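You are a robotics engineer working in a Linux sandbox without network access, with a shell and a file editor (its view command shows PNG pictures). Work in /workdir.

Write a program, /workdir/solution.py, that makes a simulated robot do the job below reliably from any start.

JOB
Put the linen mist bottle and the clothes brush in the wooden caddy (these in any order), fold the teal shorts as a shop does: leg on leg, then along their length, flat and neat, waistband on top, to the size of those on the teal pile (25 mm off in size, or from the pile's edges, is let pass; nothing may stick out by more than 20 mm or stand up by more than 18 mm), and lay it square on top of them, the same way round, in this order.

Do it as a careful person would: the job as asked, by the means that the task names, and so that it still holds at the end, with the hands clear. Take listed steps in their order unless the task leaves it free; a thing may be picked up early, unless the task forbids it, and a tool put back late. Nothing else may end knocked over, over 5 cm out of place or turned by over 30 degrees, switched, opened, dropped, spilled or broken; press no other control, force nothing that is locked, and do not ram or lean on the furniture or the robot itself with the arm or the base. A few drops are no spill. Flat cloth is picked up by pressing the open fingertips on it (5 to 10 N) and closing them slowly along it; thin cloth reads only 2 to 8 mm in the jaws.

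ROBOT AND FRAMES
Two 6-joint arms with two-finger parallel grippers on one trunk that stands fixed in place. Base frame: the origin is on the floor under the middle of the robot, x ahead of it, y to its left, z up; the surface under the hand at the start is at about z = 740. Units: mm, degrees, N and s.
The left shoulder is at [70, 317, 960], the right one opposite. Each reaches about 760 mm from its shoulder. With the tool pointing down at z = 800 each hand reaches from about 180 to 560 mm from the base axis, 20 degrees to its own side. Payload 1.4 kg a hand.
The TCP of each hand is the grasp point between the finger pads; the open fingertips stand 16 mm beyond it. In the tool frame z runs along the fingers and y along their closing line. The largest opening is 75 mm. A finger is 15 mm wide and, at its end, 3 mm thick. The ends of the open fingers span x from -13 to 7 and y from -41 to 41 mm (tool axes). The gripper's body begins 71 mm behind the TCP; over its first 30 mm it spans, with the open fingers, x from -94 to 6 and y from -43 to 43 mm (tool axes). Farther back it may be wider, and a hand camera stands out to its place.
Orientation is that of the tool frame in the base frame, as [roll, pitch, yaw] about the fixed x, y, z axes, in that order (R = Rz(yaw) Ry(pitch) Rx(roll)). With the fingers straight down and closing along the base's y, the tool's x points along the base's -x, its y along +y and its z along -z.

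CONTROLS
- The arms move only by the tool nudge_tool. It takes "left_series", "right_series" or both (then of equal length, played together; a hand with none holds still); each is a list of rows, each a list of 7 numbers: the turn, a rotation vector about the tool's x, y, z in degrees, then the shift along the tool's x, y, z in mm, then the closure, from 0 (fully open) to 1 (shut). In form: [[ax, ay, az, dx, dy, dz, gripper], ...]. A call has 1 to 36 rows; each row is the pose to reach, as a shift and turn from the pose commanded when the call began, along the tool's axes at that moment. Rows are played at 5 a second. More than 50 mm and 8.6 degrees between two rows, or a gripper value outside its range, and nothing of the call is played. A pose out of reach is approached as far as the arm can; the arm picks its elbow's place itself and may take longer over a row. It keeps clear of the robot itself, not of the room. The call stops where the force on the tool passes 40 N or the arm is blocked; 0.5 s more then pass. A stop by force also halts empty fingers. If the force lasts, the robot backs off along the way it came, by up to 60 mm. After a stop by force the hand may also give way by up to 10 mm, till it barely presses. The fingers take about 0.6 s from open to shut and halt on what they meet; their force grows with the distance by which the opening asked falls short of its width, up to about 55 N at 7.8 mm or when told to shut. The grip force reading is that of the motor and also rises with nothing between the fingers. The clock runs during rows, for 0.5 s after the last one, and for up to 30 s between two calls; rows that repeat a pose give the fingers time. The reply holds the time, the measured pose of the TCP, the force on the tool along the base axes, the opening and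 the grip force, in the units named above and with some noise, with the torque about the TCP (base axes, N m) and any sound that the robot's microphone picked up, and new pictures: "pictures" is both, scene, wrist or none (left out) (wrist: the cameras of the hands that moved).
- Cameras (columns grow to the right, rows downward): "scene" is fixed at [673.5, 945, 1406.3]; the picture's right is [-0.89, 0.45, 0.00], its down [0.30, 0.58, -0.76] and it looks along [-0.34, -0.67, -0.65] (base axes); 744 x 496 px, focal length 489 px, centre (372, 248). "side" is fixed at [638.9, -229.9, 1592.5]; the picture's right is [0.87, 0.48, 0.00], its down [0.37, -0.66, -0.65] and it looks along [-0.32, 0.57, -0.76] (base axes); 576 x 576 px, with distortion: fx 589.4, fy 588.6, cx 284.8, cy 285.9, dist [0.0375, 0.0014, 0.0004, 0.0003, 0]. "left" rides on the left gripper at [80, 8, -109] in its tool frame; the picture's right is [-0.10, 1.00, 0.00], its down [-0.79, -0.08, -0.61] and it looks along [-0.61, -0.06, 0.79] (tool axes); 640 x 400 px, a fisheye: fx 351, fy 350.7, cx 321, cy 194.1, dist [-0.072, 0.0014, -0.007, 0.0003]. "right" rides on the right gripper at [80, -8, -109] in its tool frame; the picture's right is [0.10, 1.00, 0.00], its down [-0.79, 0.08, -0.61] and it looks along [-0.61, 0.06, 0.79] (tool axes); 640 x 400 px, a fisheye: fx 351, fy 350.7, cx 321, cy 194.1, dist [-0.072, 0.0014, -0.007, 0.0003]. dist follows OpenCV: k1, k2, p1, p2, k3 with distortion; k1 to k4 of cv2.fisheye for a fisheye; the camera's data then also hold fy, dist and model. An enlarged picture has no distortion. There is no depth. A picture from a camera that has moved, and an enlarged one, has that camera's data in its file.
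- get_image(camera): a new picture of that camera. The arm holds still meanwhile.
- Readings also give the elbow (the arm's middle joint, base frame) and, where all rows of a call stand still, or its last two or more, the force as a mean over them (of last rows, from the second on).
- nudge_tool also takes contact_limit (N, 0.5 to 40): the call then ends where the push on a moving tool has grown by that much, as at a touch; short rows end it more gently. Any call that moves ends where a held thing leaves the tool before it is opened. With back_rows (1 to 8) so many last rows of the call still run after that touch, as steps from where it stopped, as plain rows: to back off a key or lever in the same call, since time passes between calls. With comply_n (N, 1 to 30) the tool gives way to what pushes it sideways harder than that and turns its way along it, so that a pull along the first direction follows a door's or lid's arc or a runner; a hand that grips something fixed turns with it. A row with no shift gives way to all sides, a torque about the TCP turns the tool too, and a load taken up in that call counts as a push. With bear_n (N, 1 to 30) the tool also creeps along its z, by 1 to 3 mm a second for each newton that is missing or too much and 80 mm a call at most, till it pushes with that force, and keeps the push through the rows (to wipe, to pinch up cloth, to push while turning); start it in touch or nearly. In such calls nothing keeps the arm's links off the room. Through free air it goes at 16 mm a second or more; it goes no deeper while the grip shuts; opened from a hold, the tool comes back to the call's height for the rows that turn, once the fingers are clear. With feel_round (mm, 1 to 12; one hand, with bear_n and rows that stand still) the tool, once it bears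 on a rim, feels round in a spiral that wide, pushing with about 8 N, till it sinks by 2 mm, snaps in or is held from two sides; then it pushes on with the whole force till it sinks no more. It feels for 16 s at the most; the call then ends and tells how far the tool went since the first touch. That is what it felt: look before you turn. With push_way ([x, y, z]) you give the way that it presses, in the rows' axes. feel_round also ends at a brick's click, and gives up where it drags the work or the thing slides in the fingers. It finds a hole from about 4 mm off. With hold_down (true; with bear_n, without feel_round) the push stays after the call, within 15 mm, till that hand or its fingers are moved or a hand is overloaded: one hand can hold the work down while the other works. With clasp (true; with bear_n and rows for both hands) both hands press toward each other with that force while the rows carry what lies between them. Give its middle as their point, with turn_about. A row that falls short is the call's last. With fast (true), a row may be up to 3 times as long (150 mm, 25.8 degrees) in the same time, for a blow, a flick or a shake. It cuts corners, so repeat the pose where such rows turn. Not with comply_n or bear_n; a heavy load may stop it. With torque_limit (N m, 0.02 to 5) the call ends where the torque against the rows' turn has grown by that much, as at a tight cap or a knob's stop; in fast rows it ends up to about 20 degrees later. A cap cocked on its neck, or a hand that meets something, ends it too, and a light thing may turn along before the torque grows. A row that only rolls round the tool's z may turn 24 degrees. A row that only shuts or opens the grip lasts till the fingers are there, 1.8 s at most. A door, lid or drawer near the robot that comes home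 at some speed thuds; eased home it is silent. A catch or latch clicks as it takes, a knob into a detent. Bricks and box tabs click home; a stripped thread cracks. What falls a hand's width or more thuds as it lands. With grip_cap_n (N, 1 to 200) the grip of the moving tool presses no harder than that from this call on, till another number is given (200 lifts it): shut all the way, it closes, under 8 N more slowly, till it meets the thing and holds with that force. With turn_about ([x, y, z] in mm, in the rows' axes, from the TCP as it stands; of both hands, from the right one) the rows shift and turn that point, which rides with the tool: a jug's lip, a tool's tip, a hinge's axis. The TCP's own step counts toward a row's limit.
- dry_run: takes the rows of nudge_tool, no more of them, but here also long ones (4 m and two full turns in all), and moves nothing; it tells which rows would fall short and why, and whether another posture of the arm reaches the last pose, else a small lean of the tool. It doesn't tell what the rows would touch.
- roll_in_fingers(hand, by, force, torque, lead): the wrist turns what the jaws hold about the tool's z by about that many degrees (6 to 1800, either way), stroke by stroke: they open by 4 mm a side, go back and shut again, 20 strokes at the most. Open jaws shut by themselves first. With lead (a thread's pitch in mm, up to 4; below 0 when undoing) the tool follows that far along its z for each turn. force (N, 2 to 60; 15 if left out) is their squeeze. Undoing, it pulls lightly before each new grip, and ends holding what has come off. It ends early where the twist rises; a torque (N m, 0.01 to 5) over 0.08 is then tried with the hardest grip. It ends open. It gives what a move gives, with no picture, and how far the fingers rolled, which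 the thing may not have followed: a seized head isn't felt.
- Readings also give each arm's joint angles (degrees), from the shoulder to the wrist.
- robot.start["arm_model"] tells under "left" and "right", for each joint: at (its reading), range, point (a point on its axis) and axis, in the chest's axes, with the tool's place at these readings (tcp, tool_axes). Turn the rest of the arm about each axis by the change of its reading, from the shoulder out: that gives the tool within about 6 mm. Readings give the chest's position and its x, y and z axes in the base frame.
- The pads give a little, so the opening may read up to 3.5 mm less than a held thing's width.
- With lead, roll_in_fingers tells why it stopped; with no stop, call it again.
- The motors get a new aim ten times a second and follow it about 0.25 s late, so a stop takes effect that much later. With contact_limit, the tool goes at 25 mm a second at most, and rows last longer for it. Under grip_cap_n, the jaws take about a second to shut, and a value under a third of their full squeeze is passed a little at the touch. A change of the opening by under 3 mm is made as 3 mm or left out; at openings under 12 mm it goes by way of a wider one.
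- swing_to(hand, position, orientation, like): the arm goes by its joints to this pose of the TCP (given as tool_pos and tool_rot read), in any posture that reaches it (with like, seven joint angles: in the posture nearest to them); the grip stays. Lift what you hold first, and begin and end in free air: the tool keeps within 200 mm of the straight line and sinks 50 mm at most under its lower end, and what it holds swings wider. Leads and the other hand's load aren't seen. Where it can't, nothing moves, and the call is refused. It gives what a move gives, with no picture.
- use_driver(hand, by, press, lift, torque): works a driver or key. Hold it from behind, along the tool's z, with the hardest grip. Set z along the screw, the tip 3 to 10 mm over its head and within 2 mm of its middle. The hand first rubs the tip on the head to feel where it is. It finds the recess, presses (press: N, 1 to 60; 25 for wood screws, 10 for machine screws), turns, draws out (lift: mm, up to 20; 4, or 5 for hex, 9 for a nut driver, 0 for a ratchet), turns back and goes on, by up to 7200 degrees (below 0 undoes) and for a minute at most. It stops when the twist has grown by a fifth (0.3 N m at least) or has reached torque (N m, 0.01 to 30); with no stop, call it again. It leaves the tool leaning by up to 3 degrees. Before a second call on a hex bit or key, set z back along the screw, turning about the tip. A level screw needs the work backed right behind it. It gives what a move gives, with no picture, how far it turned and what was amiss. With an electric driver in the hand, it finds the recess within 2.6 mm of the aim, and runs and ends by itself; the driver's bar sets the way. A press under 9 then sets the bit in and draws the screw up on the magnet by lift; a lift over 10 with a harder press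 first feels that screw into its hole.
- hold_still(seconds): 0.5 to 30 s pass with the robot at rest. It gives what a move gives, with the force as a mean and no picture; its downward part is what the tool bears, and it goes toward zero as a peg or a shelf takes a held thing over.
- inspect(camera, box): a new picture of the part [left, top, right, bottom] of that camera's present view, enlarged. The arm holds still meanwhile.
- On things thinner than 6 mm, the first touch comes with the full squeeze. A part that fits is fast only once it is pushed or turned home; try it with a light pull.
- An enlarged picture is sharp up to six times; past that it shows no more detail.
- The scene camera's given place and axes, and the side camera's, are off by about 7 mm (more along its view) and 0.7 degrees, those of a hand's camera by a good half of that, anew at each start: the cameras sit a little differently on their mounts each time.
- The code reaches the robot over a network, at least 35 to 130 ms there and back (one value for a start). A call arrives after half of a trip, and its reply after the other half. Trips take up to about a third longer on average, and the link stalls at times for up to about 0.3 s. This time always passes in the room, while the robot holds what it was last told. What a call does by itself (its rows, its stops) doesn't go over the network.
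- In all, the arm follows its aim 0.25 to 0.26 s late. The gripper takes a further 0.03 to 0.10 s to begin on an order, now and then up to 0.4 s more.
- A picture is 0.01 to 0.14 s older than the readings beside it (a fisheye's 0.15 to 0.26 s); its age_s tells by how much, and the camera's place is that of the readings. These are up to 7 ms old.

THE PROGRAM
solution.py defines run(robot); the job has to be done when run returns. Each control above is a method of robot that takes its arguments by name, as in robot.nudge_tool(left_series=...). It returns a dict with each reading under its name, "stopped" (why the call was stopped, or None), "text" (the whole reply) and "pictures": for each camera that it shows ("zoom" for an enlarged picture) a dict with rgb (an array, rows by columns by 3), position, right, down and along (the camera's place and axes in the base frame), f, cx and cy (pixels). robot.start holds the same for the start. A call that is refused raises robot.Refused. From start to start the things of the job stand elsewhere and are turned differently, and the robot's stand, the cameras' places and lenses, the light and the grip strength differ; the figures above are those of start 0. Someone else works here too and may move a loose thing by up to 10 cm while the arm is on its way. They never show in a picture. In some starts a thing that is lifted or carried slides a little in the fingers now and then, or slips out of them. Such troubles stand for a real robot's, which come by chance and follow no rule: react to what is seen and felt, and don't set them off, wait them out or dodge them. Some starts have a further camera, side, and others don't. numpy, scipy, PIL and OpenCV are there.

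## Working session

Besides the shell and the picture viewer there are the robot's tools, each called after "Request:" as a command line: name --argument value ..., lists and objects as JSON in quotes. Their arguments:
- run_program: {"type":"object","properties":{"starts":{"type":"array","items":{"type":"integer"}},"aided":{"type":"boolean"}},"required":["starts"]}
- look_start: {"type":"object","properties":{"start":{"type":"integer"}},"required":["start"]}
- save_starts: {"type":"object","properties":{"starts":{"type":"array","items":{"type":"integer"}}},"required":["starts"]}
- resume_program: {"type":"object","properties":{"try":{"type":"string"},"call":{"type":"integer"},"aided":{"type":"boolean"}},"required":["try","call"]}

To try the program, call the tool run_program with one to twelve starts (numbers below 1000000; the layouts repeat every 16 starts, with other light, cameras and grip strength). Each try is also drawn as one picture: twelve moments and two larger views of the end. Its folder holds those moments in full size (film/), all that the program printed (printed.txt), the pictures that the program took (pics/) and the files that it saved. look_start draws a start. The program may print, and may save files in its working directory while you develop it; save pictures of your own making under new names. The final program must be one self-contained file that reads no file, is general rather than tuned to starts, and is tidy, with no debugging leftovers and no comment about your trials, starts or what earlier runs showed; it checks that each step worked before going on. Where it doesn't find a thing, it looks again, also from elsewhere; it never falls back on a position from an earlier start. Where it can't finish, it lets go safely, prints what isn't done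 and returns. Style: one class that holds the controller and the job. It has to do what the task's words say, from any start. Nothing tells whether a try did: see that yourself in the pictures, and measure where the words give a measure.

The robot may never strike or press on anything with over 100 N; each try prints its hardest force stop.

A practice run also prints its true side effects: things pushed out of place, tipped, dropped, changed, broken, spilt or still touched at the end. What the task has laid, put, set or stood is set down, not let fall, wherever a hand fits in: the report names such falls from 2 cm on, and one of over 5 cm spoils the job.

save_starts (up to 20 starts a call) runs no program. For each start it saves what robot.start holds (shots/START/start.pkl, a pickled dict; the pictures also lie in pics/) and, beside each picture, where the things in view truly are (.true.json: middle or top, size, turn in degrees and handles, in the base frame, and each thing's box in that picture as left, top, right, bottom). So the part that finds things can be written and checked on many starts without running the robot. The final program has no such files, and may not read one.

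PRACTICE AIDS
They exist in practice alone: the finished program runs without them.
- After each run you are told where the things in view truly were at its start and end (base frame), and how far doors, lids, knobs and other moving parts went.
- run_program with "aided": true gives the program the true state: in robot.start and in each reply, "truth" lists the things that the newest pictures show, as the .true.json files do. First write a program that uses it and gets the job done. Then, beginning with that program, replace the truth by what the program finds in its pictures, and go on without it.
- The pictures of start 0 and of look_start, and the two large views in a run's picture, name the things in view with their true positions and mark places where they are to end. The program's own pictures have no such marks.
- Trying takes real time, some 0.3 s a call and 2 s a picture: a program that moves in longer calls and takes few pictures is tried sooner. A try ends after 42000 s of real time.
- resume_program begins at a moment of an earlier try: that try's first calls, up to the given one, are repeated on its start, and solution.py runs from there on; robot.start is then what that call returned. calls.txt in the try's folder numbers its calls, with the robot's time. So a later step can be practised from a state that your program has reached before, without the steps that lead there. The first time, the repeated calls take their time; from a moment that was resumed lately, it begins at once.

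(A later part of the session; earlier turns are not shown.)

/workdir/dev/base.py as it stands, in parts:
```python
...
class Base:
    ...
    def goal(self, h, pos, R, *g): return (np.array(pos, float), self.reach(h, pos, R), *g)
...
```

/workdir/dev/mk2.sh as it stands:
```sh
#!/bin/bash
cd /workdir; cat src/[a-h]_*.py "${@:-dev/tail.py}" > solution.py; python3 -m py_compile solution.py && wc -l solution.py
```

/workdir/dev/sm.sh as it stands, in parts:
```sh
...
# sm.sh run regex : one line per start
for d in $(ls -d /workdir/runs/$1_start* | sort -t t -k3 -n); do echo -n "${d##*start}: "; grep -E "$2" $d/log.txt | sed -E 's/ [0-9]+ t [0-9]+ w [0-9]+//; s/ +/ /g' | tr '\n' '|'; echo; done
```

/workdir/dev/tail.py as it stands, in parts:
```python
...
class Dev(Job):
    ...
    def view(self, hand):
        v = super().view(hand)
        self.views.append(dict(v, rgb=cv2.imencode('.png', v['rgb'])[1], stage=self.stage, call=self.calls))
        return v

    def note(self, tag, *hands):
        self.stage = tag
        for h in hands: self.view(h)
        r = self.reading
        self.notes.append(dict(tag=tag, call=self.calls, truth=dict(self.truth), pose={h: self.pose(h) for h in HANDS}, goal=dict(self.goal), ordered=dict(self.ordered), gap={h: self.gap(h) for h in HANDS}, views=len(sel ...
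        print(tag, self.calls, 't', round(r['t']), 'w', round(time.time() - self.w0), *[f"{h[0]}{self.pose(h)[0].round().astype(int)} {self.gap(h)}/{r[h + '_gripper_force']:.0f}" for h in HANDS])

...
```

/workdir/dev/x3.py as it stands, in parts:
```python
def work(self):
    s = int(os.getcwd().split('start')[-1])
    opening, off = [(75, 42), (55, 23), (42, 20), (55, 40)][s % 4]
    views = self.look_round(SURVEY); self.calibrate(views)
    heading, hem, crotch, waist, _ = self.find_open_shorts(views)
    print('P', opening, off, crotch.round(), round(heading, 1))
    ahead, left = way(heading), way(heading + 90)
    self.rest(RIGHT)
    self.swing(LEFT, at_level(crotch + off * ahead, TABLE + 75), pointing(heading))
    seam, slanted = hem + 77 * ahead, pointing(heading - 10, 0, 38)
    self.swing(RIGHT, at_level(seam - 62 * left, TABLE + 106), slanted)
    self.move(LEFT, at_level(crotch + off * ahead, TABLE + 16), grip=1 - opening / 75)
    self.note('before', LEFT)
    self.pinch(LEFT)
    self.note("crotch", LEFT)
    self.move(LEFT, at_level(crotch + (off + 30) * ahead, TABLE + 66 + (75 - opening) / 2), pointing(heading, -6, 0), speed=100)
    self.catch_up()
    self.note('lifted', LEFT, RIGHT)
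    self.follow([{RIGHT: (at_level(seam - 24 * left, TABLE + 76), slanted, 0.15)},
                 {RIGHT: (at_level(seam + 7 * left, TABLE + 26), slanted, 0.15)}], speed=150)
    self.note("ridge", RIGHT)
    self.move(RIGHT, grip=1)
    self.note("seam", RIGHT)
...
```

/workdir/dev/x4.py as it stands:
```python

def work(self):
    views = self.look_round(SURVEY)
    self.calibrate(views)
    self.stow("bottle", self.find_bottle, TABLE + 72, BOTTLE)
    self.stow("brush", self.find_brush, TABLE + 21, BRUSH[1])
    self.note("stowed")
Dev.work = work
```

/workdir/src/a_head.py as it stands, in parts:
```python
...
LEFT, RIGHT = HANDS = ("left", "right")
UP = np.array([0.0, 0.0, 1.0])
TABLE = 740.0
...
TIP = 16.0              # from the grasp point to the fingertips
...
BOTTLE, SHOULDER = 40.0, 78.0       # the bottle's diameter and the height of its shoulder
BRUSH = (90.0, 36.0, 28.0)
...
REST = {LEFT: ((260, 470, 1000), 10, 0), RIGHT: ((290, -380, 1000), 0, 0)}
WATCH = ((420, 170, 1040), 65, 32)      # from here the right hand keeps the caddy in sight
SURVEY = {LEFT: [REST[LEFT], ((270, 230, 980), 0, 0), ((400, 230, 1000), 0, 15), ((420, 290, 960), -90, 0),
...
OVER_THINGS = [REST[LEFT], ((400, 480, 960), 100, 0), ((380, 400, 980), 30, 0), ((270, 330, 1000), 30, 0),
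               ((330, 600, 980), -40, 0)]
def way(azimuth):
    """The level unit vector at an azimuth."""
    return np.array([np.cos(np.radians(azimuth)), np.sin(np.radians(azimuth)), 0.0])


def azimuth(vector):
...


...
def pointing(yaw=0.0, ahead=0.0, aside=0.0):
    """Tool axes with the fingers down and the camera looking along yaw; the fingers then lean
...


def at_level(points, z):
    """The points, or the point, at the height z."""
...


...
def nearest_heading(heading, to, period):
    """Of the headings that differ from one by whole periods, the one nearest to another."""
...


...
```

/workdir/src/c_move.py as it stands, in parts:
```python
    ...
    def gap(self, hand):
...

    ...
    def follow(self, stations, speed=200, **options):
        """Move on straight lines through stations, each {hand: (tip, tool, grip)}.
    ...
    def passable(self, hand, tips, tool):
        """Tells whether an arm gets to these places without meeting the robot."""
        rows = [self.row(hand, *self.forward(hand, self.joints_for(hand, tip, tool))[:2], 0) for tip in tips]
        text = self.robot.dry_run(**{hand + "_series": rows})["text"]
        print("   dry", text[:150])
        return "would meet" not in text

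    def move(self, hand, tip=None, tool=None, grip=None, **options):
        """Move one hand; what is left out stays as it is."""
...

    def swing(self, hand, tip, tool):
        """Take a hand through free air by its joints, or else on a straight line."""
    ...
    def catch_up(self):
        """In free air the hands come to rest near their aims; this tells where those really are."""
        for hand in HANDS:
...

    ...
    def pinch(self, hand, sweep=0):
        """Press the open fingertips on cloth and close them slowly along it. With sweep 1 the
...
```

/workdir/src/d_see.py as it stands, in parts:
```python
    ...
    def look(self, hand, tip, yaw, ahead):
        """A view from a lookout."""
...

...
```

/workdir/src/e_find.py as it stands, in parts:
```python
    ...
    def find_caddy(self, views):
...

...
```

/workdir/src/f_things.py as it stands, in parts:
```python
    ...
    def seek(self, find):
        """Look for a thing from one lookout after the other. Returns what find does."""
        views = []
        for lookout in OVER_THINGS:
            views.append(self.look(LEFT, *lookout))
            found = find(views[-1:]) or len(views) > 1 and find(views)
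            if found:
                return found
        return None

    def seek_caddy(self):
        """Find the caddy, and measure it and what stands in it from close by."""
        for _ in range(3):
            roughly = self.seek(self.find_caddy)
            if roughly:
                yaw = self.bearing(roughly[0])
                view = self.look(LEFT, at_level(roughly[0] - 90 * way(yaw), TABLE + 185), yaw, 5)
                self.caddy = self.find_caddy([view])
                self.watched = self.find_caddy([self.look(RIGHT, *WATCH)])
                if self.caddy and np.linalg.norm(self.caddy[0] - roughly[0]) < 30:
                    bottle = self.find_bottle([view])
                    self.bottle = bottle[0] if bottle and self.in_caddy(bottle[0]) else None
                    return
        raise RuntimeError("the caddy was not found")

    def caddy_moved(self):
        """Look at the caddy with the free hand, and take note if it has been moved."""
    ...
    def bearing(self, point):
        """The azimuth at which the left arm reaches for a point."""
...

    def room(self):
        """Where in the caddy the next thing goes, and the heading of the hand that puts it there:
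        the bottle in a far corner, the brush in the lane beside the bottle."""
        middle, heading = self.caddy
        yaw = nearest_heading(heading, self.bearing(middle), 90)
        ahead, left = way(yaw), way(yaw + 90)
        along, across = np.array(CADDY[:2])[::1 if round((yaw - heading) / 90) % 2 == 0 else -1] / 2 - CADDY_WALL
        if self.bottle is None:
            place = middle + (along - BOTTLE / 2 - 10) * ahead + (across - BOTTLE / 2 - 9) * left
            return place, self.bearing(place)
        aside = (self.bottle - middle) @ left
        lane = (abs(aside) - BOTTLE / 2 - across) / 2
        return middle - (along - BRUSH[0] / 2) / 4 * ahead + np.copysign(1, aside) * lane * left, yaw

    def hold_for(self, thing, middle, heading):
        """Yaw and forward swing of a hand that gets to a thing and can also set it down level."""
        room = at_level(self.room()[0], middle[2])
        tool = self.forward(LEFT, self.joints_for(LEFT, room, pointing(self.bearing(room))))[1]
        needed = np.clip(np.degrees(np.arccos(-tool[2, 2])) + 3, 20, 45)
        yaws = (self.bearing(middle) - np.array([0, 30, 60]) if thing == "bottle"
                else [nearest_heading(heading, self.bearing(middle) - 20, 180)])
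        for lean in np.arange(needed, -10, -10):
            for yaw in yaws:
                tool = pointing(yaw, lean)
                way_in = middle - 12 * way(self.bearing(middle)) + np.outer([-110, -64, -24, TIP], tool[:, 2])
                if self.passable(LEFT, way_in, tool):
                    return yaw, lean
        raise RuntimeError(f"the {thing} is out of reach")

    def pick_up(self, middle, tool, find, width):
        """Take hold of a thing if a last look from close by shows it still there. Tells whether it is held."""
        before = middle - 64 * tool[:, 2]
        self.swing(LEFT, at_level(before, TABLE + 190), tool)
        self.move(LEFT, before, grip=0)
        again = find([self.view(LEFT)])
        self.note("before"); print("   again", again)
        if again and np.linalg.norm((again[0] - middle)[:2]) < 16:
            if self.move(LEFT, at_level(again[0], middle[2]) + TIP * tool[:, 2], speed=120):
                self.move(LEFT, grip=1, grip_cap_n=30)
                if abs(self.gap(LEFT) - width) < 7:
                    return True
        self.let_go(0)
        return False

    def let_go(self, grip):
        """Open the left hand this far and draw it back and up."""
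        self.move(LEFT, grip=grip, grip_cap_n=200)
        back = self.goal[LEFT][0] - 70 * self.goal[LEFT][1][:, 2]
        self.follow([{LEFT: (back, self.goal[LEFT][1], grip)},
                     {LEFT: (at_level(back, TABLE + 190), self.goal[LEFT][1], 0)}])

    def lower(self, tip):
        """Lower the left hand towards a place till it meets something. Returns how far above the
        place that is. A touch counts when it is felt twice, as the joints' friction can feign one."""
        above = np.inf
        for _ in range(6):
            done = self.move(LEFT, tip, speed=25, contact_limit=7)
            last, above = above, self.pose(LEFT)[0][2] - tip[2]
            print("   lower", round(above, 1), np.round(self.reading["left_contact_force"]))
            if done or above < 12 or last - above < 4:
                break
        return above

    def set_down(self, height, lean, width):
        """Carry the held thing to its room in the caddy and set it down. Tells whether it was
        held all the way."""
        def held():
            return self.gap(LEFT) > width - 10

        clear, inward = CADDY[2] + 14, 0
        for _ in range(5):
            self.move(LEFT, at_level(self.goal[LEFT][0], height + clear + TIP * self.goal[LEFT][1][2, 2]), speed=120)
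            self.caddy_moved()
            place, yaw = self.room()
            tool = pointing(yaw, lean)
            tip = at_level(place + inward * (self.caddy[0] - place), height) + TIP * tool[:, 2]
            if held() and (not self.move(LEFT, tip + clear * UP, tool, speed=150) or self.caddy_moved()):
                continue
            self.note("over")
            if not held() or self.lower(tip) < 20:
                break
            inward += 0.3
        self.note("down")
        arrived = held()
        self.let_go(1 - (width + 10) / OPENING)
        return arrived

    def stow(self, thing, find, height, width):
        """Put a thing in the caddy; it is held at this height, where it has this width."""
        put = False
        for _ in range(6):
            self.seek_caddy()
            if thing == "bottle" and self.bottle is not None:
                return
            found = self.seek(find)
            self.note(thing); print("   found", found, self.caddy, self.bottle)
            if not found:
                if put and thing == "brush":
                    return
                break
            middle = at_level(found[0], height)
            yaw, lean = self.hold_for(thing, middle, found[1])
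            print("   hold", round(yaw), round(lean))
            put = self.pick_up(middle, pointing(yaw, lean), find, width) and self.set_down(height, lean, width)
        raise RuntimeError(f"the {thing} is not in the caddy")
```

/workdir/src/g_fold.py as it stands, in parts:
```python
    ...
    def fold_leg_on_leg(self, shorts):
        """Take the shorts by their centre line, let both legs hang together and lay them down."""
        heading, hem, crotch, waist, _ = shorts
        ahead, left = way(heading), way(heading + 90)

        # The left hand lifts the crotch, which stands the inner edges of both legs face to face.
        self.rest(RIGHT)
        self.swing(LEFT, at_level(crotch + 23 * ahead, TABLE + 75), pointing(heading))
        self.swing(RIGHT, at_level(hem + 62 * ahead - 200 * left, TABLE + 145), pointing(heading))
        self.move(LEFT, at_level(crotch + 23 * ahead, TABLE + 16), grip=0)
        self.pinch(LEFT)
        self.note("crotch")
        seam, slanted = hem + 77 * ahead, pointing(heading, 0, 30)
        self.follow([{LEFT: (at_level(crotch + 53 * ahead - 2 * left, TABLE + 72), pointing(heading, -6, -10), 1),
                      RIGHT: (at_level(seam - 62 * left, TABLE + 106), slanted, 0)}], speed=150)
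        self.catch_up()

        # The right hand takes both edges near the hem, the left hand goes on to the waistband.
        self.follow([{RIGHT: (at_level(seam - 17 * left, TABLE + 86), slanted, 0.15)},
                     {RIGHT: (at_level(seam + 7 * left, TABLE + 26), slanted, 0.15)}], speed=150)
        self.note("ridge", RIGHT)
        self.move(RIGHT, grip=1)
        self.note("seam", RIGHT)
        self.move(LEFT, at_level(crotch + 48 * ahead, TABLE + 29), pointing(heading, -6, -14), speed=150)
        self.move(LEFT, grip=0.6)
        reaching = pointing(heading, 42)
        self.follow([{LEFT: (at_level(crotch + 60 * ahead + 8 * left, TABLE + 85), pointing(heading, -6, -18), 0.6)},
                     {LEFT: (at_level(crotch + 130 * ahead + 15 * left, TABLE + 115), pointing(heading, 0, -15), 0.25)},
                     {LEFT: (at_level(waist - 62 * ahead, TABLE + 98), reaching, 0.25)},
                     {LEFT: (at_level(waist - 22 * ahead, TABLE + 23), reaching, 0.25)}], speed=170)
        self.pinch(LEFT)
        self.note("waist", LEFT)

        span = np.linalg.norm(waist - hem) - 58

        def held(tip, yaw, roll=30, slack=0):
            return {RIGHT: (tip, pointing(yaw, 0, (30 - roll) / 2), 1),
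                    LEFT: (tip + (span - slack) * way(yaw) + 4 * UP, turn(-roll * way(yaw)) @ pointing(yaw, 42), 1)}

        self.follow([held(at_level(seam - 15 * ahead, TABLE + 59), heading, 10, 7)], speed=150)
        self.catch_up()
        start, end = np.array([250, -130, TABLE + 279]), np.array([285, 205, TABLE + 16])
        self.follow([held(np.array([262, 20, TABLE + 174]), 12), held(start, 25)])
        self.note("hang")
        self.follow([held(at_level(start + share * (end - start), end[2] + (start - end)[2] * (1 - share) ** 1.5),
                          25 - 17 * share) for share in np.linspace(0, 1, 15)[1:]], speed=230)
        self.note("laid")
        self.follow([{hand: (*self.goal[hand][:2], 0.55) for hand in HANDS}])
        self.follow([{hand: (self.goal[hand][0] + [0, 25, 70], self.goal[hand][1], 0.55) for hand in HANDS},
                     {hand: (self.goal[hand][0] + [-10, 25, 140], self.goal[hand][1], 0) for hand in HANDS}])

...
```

```bash
cd /workdir && python3 - <<'EOF'
p='src/a_head.py'; s=open(p).read()
s=s.replace("WATCH = ((420, 170, 1040), 65, 32)      #","WATCH = ((390, 120, 980), 65, 38)       #")
open(p,'w').write(s)
p='src/f_things.py'; s=open(p).read()
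s=s.replace('''        """Look for a thing from one lookout after the other. Returns what find does."""
        views = []
        for lookout in OVER_THINGS:
            views.append(self.look(LEFT, *lookout))
            found = find(views[-1:]) or len(views) > 1 and find(views)
            if found:
                return found
        return None
''','''        """Look for a thing from one lookout after the other. Returns the views that show it."""
        views = []
        for lookout in OVER_THINGS:
            views.append(self.look(LEFT, *lookout))
            for some in (views[-1:], views):
                if find(some):
                    return some
        return []
''')
s=s.replace('''            roughly = self.seek(self.find_caddy)
''','''            roughly = self.find_caddy(self.seek(self.find_caddy))
''')
s=s.replace("np.clip(np.degrees(np.arccos(-tool[2, 2])) + 3, 20, 45)","np.clip(np.degrees(np.arccos(-tool[2, 2])) + 3, 20 if thing == \"bottle\" else 36, 45)")
a=s.index("    def pick_up("); b=s.index("    def let_go(")
s=s[:a]+'''    def pick_up(self, views, find, middle, tool, width):
        """Take hold of a thing if a last look from close by shows it still there. Tells whether it is held."""
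        before = middle - 64 * tool[:, 2]
        self.swing(LEFT, at_level(before, TABLE + 190), tool)
        self.move(LEFT, before, grip=0)
        close = self.view(LEFT)
        again, both = find([close]), find([*views, close])
        self.note("before"); print("   again", again, both)
        if again and both and np.linalg.norm((again[0] - middle)[:2]) < 20:
            if self.move(LEFT, at_level(both[0], middle[2]) + TIP * tool[:, 2], speed=120):
                self.move(LEFT, grip=1, grip_cap_n=30)
                if abs(self.gap(LEFT) - width) < 7:
                    return True
        self.let_go(0)
        return False

'''+s[b:]
s=s.replace('''            found = self.seek(find)
''','''            views = self.seek(find)
            found = find(views)
''')
s=s.replace("put = self.pick_up(middle, pointing(yaw, lean), find, width) and self.set_down(height, lean, width)","put = self.pick_up(views, find, middle, pointing(yaw, lean), width) and self.set_down(height, lean, width)")
s=s.replace("(along - BOTTLE / 2 - 10) * ahead + (across - BOTTLE / 2 - 9) * left","(along - BOTTLE / 2 - 8) * ahead + (across - BOTTLE / 2 - 7) * left")
s=s.replace('''        lane = (abs(aside) - BOTTLE / 2 - across) / 2
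''','''        lane = min((abs(aside) - BOTTLE / 2 - across) / 2, BRUSH[1] / 2 + 11 - across)
''')
open(p,'w').write(s)
p='src/c_move.py'; s=open(p).read()
s=s.replace('''        text = self.robot.dry_run(**{hand + "_series": rows})["text"]
        print("   dry", text[:150])
        return "would meet" not in text''','''        return "would meet" not in self.robot.dry_run(**{hand + "_series": rows})["text"]''')
open(p,'w').write(s)
EOF
dev/mk2.sh dev/tail.py dev/x4.py
```

```text
966 solution.py
```

Request:
run_program --starts '[18,19,20,21,23,24,26,31]' --aided true

```text
start 18: the program ran to its end; ended at 149 s after 124 calls; force stops 0; side effects: none; picture: runs/041_start18/film.png
truly, at the start (base frame, mm): linen mist bottle middle [288.0, 453.0, 799.0], turned -79.0 degrees; wooden caddy top [581.0, 505.0, 746.0], turned -92.0 degrees; clothes brush middle [392.0, 534.0, 754.0], turned 22.0 degrees; teal shorts middle [458.0, 100.0, 743.0], its own corners (two of the hem, then the upper outer ends) [[220.0, 417.0, 746.0], [220.0, -217.0, 746.0], [700.0, -98.0, 747.0], [699.0, 295.0, 751.0]], the middle of its top edge [700.0, 100.0, 742.0], 100% lying open; wooden caddy middle [581.0, 505.0, 757.0], turned -92.0 degrees
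truly, at the end (base frame, mm): linen mist bottle middle [617.0, 528.0, 805.0], turned -59.0 degrees; wooden caddy top [581.0, 505.0, 746.0], turned -92.0 degrees; clothes brush middle [579.0, 478.0, 760.0], turned 1.0 degrees; teal shorts middle [458.0, 100.0, 743.0], its own corners (two of the hem, then the upper outer ends) [[220.0, 417.0, 746.0], [220.0, -217.0, 746.0], [700.0, -98.0, 747.0], [699.0, 295.0, 751.0]], the middle of its top edge [700.0, 100.0, 742.0], 100% lying open; wooden caddy middle [581.0, 505.0, 757.0], turned -92.0 degrees

start 19: the program ran to its end; ended at 143 s after 123 calls; force stops 0; side effects: none; picture: runs/041_start19/film.png
truly, at the start (base frame, mm): linen mist bottle middle [280.0, 467.0, 799.0], turned -96.0 degrees; wooden caddy top [535.0, 512.0, 746.0], turned -124.0 degrees; clothes brush middle [284.0, 559.0, 754.0], turned 7.0 degrees; teal shorts middle [458.0, 100.0, 743.0], its own corners (two of the hem, then the upper outer ends) [[220.0, 417.0, 746.0], [220.0, -217.0, 746.0], [700.0, -98.0, 747.0], [699.0, 295.0, 751.0]], the middle of its top edge [700.0, 100.0, 742.0], 100% lying open
truly, at the end (base frame, mm): linen mist bottle middle [531.0, 561.0, 805.0], turned -84.0 degrees; wooden caddy top [535.0, 512.0, 746.0], turned -124.0 degrees; clothes brush middle [558.0, 484.0, 760.0], turned 52.0 degrees; teal shorts middle [458.0, 100.0, 743.0], its own corners (two of the hem, then the upper outer ends) [[220.0, 417.0, 746.0], [220.0, -217.0, 746.0], [700.0, -98.0, 747.0], [699.0, 295.0, 751.0]], the middle of its top edge [700.0, 100.0, 742.0], 100% lying open; wooden caddy middle [535.0, 512.0, 757.0], turned -124.0 degrees

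start 20: the program ran to its end; ended at 176 s after 157 calls; force stops 0; side effects: none; picture: runs/041_start20/film.png
truly, at the start (base frame, mm): linen mist bottle middle [400.0, 465.0, 799.0], turned -82.0 degrees; wooden caddy top [556.0, 512.0, 746.0], turned -114.0 degrees; clothes brush middle [377.0, 578.0, 754.0], turned 20.0 degrees; teal shorts middle [458.0, 100.0, 743.0], its own corners (two of the hem, then the upper outer ends) [[220.0, 417.0, 746.0], [220.0, -217.0, 746.0], [700.0, -98.0, 747.0], [699.0, 295.0, 751.0]], the middle of its top edge [700.0, 100.0, 742.0], 100% lying open
truly, at the end (base frame, mm): linen mist bottle middle [671.0, 593.0, 786.0], turned -45.0 degrees; wooden caddy top [618.0, 568.0, 746.0], turned -107.0 degrees; clothes brush middle [593.0, 548.0, 776.0], turned 62.0 degrees; teal shorts middle [458.0, 100.0, 743.0], its own corners (two of the hem, then the upper outer ends) [[220.0, 417.0, 746.0], [220.0, -217.0, 746.0], [700.0, -98.0, 747.0], [699.0, 295.0, 751.0]], the middle of its top edge [700.0, 100.0, 742.0], 100% lying open; wooden caddy middle [618.0, 568.0, 757.0], turned -107.0 degrees

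start 21: the program ran to its end; ended at 160 s after 142 calls; force stops 0; side effects: none; picture: runs/041_start21/film.png
truly, at the start (base frame, mm): linen mist bottle middle [456.0, 432.0, 799.0], turned -91.0 degrees; wooden caddy top [592.0, 512.0, 746.0], turned -68.0 degrees; clothes brush middle [263.0, 469.0, 754.0], turned -16.0 degrees; teal shorts middle [458.0, 100.0, 743.0], its own corners (two of the hem, then the upper outer ends) [[220.0, 417.0, 746.0], [220.0, -217.0, 746.0], [700.0, -98.0, 747.0], [699.0, 295.0, 751.0]], the middle of its top edge [700.0, 100.0, 742.0], 100% lying open
truly, at the end (base frame, mm): linen mist bottle middle [593.0, 542.0, 805.0], turned -84.0 degrees; wooden caddy top [592.0, 512.0, 746.0], turned -68.0 degrees; clothes brush middle [597.0, 491.0, 760.0], turned 25.0 degrees; teal shorts middle [458.0, 100.0, 743.0], its own corners (two of the hem, then the upper outer ends) [[220.0, 417.0, 746.0], [220.0, -217.0, 746.0], [700.0, -98.0, 747.0], [699.0, 295.0, 751.0]], the middle of its top edge [700.0, 100.0, 742.0], 100% lying open; wooden caddy middle [592.0, 512.0, 757.0], turned -68.0 degrees

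start 23: the program ran to its end; ended at 222 s after 182 calls; force stops 0; side effects: none; picture: runs/041_start23/film.png
truly, at the start (base frame, mm): linen mist bottle middle [301.0, 455.0, 799.0], turned -109.0 degrees; wooden caddy top [526.0, 516.0, 746.0], turned -63.0 degrees; clothes brush middle [266.0, 544.0, 754.0], turned -46.0 degrees; teal shorts middle [458.0, 100.0, 743.0], its own corners (two of the hem, then the upper outer ends) [[220.0, 417.0, 746.0], [220.0, -217.0, 746.0], [700.0, -98.0, 747.0], [699.0, 295.0, 751.0]], the middle of its top edge [700.0, 100.0, 742.0], 100% lying open; wooden caddy middle [526.0, 516.0, 757.0], turned -63.0 degrees
truly, at the end (base frame, mm): linen mist bottle middle [542.0, 538.0, 805.0], turned -108.0 degrees; wooden caddy top [528.0, 513.0, 746.0], turned -63.0 degrees; clothes brush middle [539.0, 484.0, 760.0], turned 27.0 degrees; teal shorts middle [458.0, 100.0, 743.0], its own corners (two of the hem, then the upper outer ends) [[220.0, 417.0, 746.0], [220.0, -217.0, 746.0], [700.0, -98.0, 747.0], [699.0, 295.0, 751.0]], the middle of its top edge [700.0, 100.0, 742.0], 100% lying open; wooden caddy middle [528.0, 513.0, 757.0], turned -63.0 degrees

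start 24: the program ran to its end; ended at 193 s after 155 calls; force stops 0; side effects: none; picture: runs/041_start24/film.png
truly, at the start (base frame, mm): linen mist bottle middle [395.0, 433.0, 799.0], turned -83.0 degrees; wooden caddy top [598.0, 467.0, 746.0], turned -67.0 degrees; clothes brush middle [321.0, 576.0, 754.0], turned -43.0 degrees; teal shorts middle [458.0, 100.0, 743.0], its own corners (two of the hem, then the upper outer ends) [[220.0, 417.0, 746.0], [220.0, -217.0, 746.0], [700.0, -98.0, 747.0], [699.0, 295.0, 751.0]], the middle of its top edge [700.0, 100.0, 742.0], 100% lying open; wooden caddy middle [598.0, 467.0, 757.0], turned -67.0 degrees
truly, at the end (base frame, mm): linen mist bottle middle [618.0, 500.0, 805.0], turned -82.0 degrees; wooden caddy top [598.0, 466.0, 746.0], turned -67.0 degrees; clothes brush middle [600.0, 434.0, 760.0], turned 22.0 degrees; teal shorts middle [458.0, 100.0, 743.0], its own corners (two of the hem, then the upper outer ends) [[220.0, 417.0, 746.0], [220.0, -217.0, 746.0], [700.0, -98.0, 747.0], [699.0, 295.0, 751.0]], the middle of its top edge [700.0, 100.0, 742.0], 100% lying open; wooden caddy middle [598.0, 466.0, 757.0], turned -67.0 degrees

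start 26: the program ran to its end; ended at 178 s after 150 calls; force stops 0; side effects: none; picture: runs/041_start26/film.png
truly, at the start (base frame, mm): linen mist bottle middle [427.0, 440.0, 799.0], turned -110.0 degrees; wooden caddy top [591.0, 494.0, 746.0], turned -106.0 degrees; clothes brush middle [302.0, 542.0, 754.0], turned -45.0 degrees; teal shorts middle [458.0, 100.0, 743.0], its own corners (two of the hem, then the upper outer ends) [[220.0, 417.0, 746.0], [220.0, -217.0, 746.0], [700.0, -98.0, 747.0], [699.0, 295.0, 751.0]], the middle of its top edge [700.0, 100.0, 742.0], 100% lying open
truly, at the end (base frame, mm): linen mist bottle middle [613.0, 503.0, 805.0], turned -111.0 degrees; wooden caddy top [591.0, 492.0, 746.0], turned -105.0 degrees; clothes brush middle [576.0, 465.0, 760.0], turned -14.0 degrees; teal shorts middle [458.0, 100.0, 743.0], its own corners (two of the hem, then the upper outer ends) [[220.0, 417.0, 746.0], [220.0, -217.0, 746.0], [700.0, -98.0, 747.0], [699.0, 295.0, 751.0]], the middle of its top edge [700.0, 100.0, 742.0], 100% lying open; wooden caddy middle [591.0, 492.0, 757.0], turned -105.0 degrees

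start 31: the program ran to its end; ended at 174 s after 153 calls; force stops 0; side effects: none; picture: runs/041_start31/film.png
truly, at the start (base frame, mm): linen mist bottle middle [345.0, 469.0, 799.0], turned -97.0 degrees; wooden caddy top [517.0, 520.0, 746.0], turned -114.0 degrees; clothes brush middle [351.0, 569.0, 754.0], turned -3.0 degrees; teal shorts middle [458.0, 100.0, 743.0], its own corners (two of the hem, then the upper outer ends) [[220.0, 417.0, 746.0], [220.0, -217.0, 746.0], [700.0, -98.0, 747.0], [699.0, 295.0, 751.0]], the middle of its top edge [700.0, 100.0, 742.0], 100% lying open; wooden caddy middle [517.0, 520.0, 757.0], turned -114.0 degrees
truly, at the end (base frame, mm): linen mist bottle middle [598.0, 600.0, 785.0], turned -32.0 degrees; wooden caddy top [546.0, 573.0, 746.0], turned -108.0 degrees; clothes brush middle [543.0, 542.0, 777.0], turned 72.0 degrees; teal shorts middle [458.0, 100.0, 743.0], its own corners (two of the hem, then the upper outer ends) [[220.0, 417.0, 746.0], [220.0, -217.0, 746.0], [700.0, -98.0, 747.0], [699.0, 295.0, 751.0]], the middle of its top edge [700.0, 100.0, 742.0], 100% lying open; wooden caddy middle [546.0, 573.0, 757.0], turned -108.0 degrees
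```

```bash
cd /workdir; f(){ cat runs/041_start$1/log.txt | cut -c1-150 | sed -E 's/ r\[.*//; s/array//g; s/ +/ /g; s/, 0\.\]//g; s/[()]//g; s/\.([], ])/\1/g; s/ t [0-9]+ w [0-9]+//; s/stopped in row [0-9]+ left hand: the//; s/linen mist |clothes |wooden //' | tr '\n' ';'; echo; echo; }; f 20; f 31; f 23; f 26
```

```text
bottle 48 l[ 260 470 1000] 75.0/0; found [398, 464, -90 [554, 510, -24 None; hold 26 20;before 53 l[378 454 874] 75.0/0; again [396, 464, -90 [398, 464, -90; MOVED 58 bottle [400 465 799] [398 464 844] -82.0 0; watch [-2 0 0] 0.0; MOVED 61 bottle [398 464 844] [528 553 848] -80.0 0; watch [0 2 0] 0.0;over 61 l[532 554 845] 38.1/27; STOP 62 over  force on the tool changed; lower 5.2 [-11 -5 -1];down 62 l[533 555 802] 38.1/27; MOVED 67 bottle [528 553 848] [529 554 805] -79.0 0;brush 83 l[ 260 470 1000] 75.0/0; found [376, 574, 15 [554, 510, -27 [530 552 0]; hold 15 36;before 88 l[340 563 815] 75.0/0; again [372, 576, 18 [376, 576, 18; MOVED 93 brush [377 578 754] [376 574 800] 17.0 1; watch [-2 0 0] 0.0; MOVED 96 caddy [556 512 746] [568 513 746] -115.0 None; MOVED 96 bottle [529 554 805] [647 525 801] -40.0 43; MOVED 96 brush [376 574 800] [581 495 807] 64.0 1; watch [10 2 0] -3.0;over 96 l[586 499 799] 35.3/26; STOP 97 over  force on the tool changed ; lower 32.8 [-1 0 -1]; STOP 98 over  force on the tool changed ; lower 30.8 [-0 0 -0]; MOVED 101 caddy [568 513 746] [581 516 746] -116.0 None; MOVED 101 bottle [647 525 801] [638 533 786] -53.0 67; watch [24 4 0] -3.0; MOVED 104 caddy [581 516 746] [589 521 746] -111.0 None; MOVED 104 bottle [638 533 786] [645 542 786] -48.0 67; MOVED 104 brush [580 495 803] [599 500 806] 61.0 4; watch [8 4 0] 3.0;over 104 l[603 506 797] 35.3/25; STOP 105 over  force on the tool changed ; lower 29.7 [-8 -3 0]; STOP 106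 over  force on the tool changed ; lower 29.7 [-3 -1 0]; MOVED 109 bottle [645 542 786] [649 549 786] -47.0 67; watch [12 8 0] 3.0; MOVED 112 brush [597 499 802] [602 514 807] 63.0 4; watch [4 8 0] 3.0;over 112 l[606 522 798] 35.3/26; STOP 113 over  force on the tool changed ; lower 38.1 [ 8 2 -2]; STOP 114 over  force on the tool changed ; lower 36.8 [10 2 -2]; watch [ 8 12 0] 3.0; MOVED 120 caddy [600 537 746] [604 546 746] -106.0 None; MOVED 120 bottle [654 561 786] [657 572 786] -43.0 68; MOVED 120 brush [602 515 801] [602 533 807] 66.0 4; watch [2 6 0] 0.0;over 120 l[605 540 799] 35.3/26; STOP 121 over  force on the tool changed ; lower 39.3 [-4 -1 -2]; STOP 122 over  force on the tool changed ; lower 30.4 [-14 -5 0]; STOP 123 over  force on the tool changed ; lower 30.9 [-11 -3 0]; MOVED 126 caddy [604 546 746] [608 553 746] -105.0 None; MOVED 126 bottle [657 572 786] [661 580 786] -42.0 68; MOVED 126 brush [602 533 807] [598 533 800] 66.0 6; watch [ 6 16 0] 3.0; MOVED 129 brush [598 533 800] [597 554 807] 69.0 5; watch [2 2 0] -3.0;over 129 l[601 561 798] 35.3/26; STOP 130 over  force on the tool changed ; lower 50.2 [-11 -3 0]; STOP 131 over  force on the tool changed ; lower 30.2 [4 2 0]; STOP 132 over  force on the tool changed ; lower 30.0 [-1 -0 1];down 132 l[597 560 778] 35.3/25; MOVED 137 bottle [663 585 786] [671 593 786] -45.0 68; MOVED 137 brush [597 554 807] [593 548 776] 62.0 24;brush 157 l[330 600 981] 75.0/0; found None [612, 564, -15 None;stowed 157 l[330 600 981] 75.0/0;

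bottle 48 l[ 260 471 1000] 75.0/0; found [342, 466, -90 [514, 516, -24 None; hold 30 20;before 53 l[322 456 873] 75.0/0; again [342, 468, -90 [342, 466, -90; MOVED 58 bottle [345 469 799] [344 467 845] -97.0 0; watch [0 0 0] 0.0; MOVED 61 bottle [344 467 845] [493 559 848] -96.0 0; watch [2 0 0] 0.0;over 61 l[493 561 845] 37.9/30; STOP 62 over  force on the tool changed; lower 5.8 [-7 -4 -0];down 62 l[493 561 803] 37.9/30; MOVED 67 bottle [493 559 848] [492 559 805] -96.0 0;brush 83 l[ 260 471 1000] 74.6/0; found [348, 566, -3 [514, 518, -24 [490 560 0]; hold -3 36;before 88 l[309 567 813] 74.6/0; again [338, 568, -3 [348, 566, -3; MOVED 93 brush [351 569 754] [350 566 800] -3.0 0; watch [0 0 0] 0.0; MOVED 96 bottle [492 559 805] [584 548 786] -48.0 68; MOVED 96 brush [350 566 800] [549 496 803] 66.0 1; MOVED 96 caddy [517 520 746] [526 528 746] -115.0 None; watch [8 6 0] -3.0;over 96 l[550 506 796] 35.4/32; STOP 97 over  force on the tool changed ; lower 32.8 [-6 -3 0]; STOP 98 over  force on the tool changed ; lower 32.6 [8 3 2]; watch [14 14 0] 0.0; MOVED 104 bottle [585 553 786] [588 566 786] -39.0 68; MOVED 104 brush [549 497 800] [553 514 802] 66.0 1; MOVED 104 caddy [529 532 746] [533 543 746] -112.0 None; watch [2 8 0] 0.0;over 104 l[555 528 798] 35.4/31; STOP 105 over  force on the tool changed ; lower 36.9 [-7 -3 1]; STOP 106 over  force on the tool changed ; lower 36.7 [-10 -4 1]; watch [ 4 12 0] 3.0; MOVED 112 brush [552 515 798] [542 520 798] 66.0 1; watch [ 4 14 0] 3.0; watch [0 0 0] 0.0; MOVED 118 bottle [589 570 786] [594 581 786] -37.0 68; MOVED 118 brush [542 520 798] [549 533 802] 68.0 1; MOVED 118 caddy [534 547 746] [540 557 746] -111.0 None; watch [4 6 0] 0.0;over 118 l[551 547 798] 35.4/31; STOP 119 over  force on the tool changed ; lower 35.8 [1 1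 0]; STOP 120 over  force on the tool changed ; lower 35.0 [-5 -3 1]; watch [ 8 12 0] 3.0; MOVED 126 bottle [595 585 786] [597 595 786] -34.0 68; MOVED 126 brush [546 532 797] [546 548 802] 71.0 3; MOVED 126 caddy [541 561 746] [544 569 746] -109.0 None; watch [ 2 10 0] 0.0;over 126 l[547 563 797] 35.4/31; STOP 127 over  force on the tool changed ; lower 34.3 [3 0 1]; STOP 128 over  force on the tool changed ; lower 33.3 [-1 -0 0];down 128 l[546 562 781] 35.4/31; MOVED 133 brush [546 548 802] [543 542 777] 72.0 26;brush 153 l[330 600 980] 75.0/0; found None [540, 572, -15 None;stowed 153 l[330 600 980] 75.0/0;

bottle 48 l[ 260 470 1000] 75.0/0; found [298, 454, -90 [524, 514, 27 None; hold 33 21;before 53 l[276 442 874] 75.0/0; again [298, 454, -90 [298, 454, -90; MOVED 58 bottle [301 455 799] [300 454 846] -109.0 0; watch [0 0 0] 0.0; MOVED 61 bottle [300 454 846] [546 565 852] -113.0 0; watch [ 0 -2 0] 0.0;over 61 l[550 563 848] 37.9/27; STOP 62 over  force on the tool changed ; lower 49.6 [-9 -6 -3]; STOP 63 over  force on the tool changed ; lower 38.0 [ 9 4 -0]; STOP 64 over  force on the tool changed ; lower 36.7 [ 4 3 -0]; watch [ 2 -2 0] 0.0; MOVED 70 bottle [544 560 848] [538 547 846] -114.0 1; watch [ 2 -2 0] 3.0;over 70 l[542 546 843] 37.9/27; STOP 71 over  force on the tool changed ; lower 29.7 [ 7 6 -1]; STOP 72 over  force on the tool changed ; lower 27.0 [ 7 4 -1]; watch [ 2 -4 0] 0.0; MOVED 78 bottle [539 547 851] [535 536 850] -113.0 0; watch [ 4 -2 0] 0.0;over 78 l[538 535 847] 37.9/26; lower 4.4 [ 0 -0 0];down 79 l[539 536 802] 37.9/27; MOVED 84 bottle [535 536 850] [537 536 805] -113.0 0;brush 100 l[261 471 999] 75.0/0; found [266, 544, -51 [524, 514, 27 [538 536 0]; hold -51 36;before 105 l[239 569 813] 75.0/0; again [264, 544, -48 [266, 544, -48; STOP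 108 before  held thing left the tool; ; watch [0 0 0] 0.0;over 110 l[273 536 797] 0.0/13;down 110 l[273 536 797] 0.0/13;brush 123 l[ 260 471 1000] 75.0/0; found [272, 544, -45 [524, 514, 27 [538 536 0]; hold -45 36;before 128 l[243 570 816] 75.0/0; again [270, 544, -42 [272, 544, -45; MOVED 135 brush [272 545 754] [328 495 754] -10.0 0;brush 143 l[ 261 471 1000] 75.0/0; found [326, 494, -12 [524, 514, 27 [538 538 0]; hold -12 36;before 148 l[285 502 815] 75.0/0; again [322, 496, -12 [326, 494, -12; MOVED 153 brush [328 495 754] [327 494 801] -13.0 0; watch [-2 0 0] 0.0; MOVED 156 brush [327 494 801] [535 483 803] 26.0 0; watch [2 0 0] 0.0;over 156 l[540 486 795] 35.4/28; STOP 157 over  force on the tool changed; lower 6.0 [-0 -0 -2];down 157 l[543 489 754] 35.2/28; MOVED 162 brush [535 483 803] [539 484 760] 27.0 0;brush 182 l[330 601 981] 75.0/0; found None [524, 510, 27 [542 538 0];stowed 182 l[330 601 981] 75.0/0;

bottle 48 l[ 259 469 1001] 75.0/0; found [424, 436, -90 [586, 490, -15 None; hold 21 34;before 53 l[389 424 865] 75.0/0; again [416, 436, -90 [422, 436, -90; MOVED 58 bottle [427 440 799] [424 437 845] -110.0 1; watch [0 0 0] 0.0; MOVED 61 bottle [424 437 845] [633 513 850] -110.0 0; watch [0 0 0] 0.0;over 61 l[639 512 847] 37.9/26; STOP 62 over  force on the tool changed ; lower 42.2 [-3 -1 -3]; STOP 63 over  force on the tool changed ; lower 33.7 [ 6 3 -1]; STOP 64 over  force on the tool changed ; lower 30.3 [-2 -1 -2]; watch [ 0 -2 0] 0.0; MOVED 70 bottle [626 510 848] [618 506 847] -110.0 0; watch [ 0 -2 0] 0.0;over 70 l[624 505 846] 37.9/26; STOP 71 over  force on the tool changed ; lower 20.9 [-3 -2 -3]; STOP 72 over  force on the tool changed ; lower 10.9 [-5 -1 -3];down 72 l[621 505 810] 37.9/26; MOVED 77 bottle [618 506 847] [614 505 805] -110.0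 0;brush 93 l[ 260 470 1001] 75.0/0; found [302, 538, -48 [588, 492, -15 [614 504 0]; hold -48 36; MOVED 98 brush [302 542 754] [275 630 754] -45.0 0;before 98 l[276 565 816] 75.0/0; again None [302, 538, -48;brush 111 l[ 259 470 1001] 75.0/0; found [276, 628, -48 [588, 492, -15 [614 504 0]; hold -48 36;before 116 l[251 655 816] 75.0/0; again [274, 630, -48 [276, 628, -48; MOVED 121 brush [275 630 754] [275 630 801] -44.0 0; watch [0 2 0] 0.0; MOVED 124 brush [275 630 801] [574 466 809] -15.0 7; watch [2 6 0] 0.0;over 124 l[583 462 798] 35.4/26; STOP 125 over  force on the tool changed; lower 4.6 [-8 -4 1];down 125 l[584 462 753] 35.4/26; MOVED 130 brush [574 466 809] [576 465 760] -14.0 0;brush 150 l[330 600 981] 75.0/0; found None [586, 490, -15 [612 502 0];stowed 150 l[330 600 981] 75.0/0;
```

```bash
cd /workdir && python3 - <<'EOF'
p='src/f_things.py'; s=open(p).read()
s=s.replace("yaw = nearest_heading(heading, self.bearing(middle), 90)","yaw = nearest_heading(heading, self.bearing(middle) - 12, 90)")
s=s.replace("(along - BOTTLE / 2 - 8) * ahead + (across - BOTTLE / 2 - 7) * left","(along - BOTTLE / 2 - 9) * ahead + (across - BOTTLE / 2 - 10) * left")
s=s.replace("contact_limit=7)","contact_limit=14)").replace("last - above < 4:","last - above < 3:")
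s=s.replace('''np.round(self.reading["left_contact_force"]))''','''(self.reading["stopped"] or "")[50:130])''')
s=s.replace('''            tip = at_level(place + inward * (self.caddy[0] - place), height) + TIP * tool[:, 2]
            if held() and (not self.move(LEFT, tip + clear * UP, tool, speed=150) or self.caddy_moved()):
                continue
''','''            tip = at_level(place + inward * way(azimuth(self.caddy[0] - place)), height) + TIP * tool[:, 2]
            path = [tip + clear * UP]
            if self.bottle is not None and np.linalg.norm(path[0] - self.goal[LEFT][0]) > 25:
                # The brush comes up its lane from behind, so as to keep clear of the bottle.
                path.insert(0, path[0] - 110 * way(yaw))
            if held() and (not self.follow([{LEFT: (point, tool, 1)} for point in path], speed=150) or self.caddy_moved()):
                continue
''')
s=s.replace("inward += 0.3","inward += 8")
open(p,'w').write(s)
p='src/g_fold.py'; s=open(p).read()
a=s.index("        self.swing(LEFT, at_level(crotch + 23"); b=s.index("        self.note(\"ridge\", RIGHT)")
s=s[:a]+'''        seam, slanted = hem + 77 * ahead, pointing(heading - 10, 0, 38)
        self.swing(LEFT, at_level(crotch + 20 * ahead, TABLE + 75), pointing(heading))
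        self.swing(RIGHT, at_level(seam - 62 * left, TABLE + 106), slanted)
        self.move(LEFT, at_level(crotch + 20 * ahead, TABLE + 16), grip=0.42)
        self.pinch(LEFT)
        self.note("crotch")
        self.move(LEFT, at_level(crotch + 50 * ahead, TABLE + 83), pointing(heading, -6), speed=100)
        self.catch_up()

        # The right hand takes both edges near the hem, the left hand goes on to the waistband.
        self.follow([{RIGHT: (at_level(seam - 24 * left, TABLE + 76), slanted, 0.15)},
                     {RIGHT: (at_level(seam + 7 * left, TABLE + 26), slanted, 0.15)}], speed=150)
'''+s[b:]
s=s.replace('''        self.note("ridge", RIGHT)\n''','')
s=s.replace("self.move(LEFT, at_level(crotch + 48 * ahead, TABLE + 29), pointing(heading, -6, -14), speed=150)","self.move(LEFT, at_level(crotch + 45 * ahead, TABLE + 42), pointing(heading, -6, -10), speed=150)")
s=s.replace('''        def held(tip, yaw, roll=30, slack=0):
            return {RIGHT: (tip, pointing(yaw, 0, (30 - roll) / 2), 1),''','''        def held(tip, yaw, roll=30, slack=0, slant=0):
            return {RIGHT: (tip, pointing(yaw, 0, slant), 1),''')
s=s.replace("held(at_level(seam - 15 * ahead, TABLE + 59), heading, 10, 7)]","held(at_level(seam - 15 * ahead, TABLE + 59), heading, 10, 7, 32)]")
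s=s.replace("held(np.array([262, 20, TABLE + 174]), 12), held(start, 25)","held(np.array([262, 20, TABLE + 174]), 12, 30, 0, 12), held(start, 25)")
open(p,'w').write(s)
EOF
dev/mk2.sh
```

```text
960 solution.py
```

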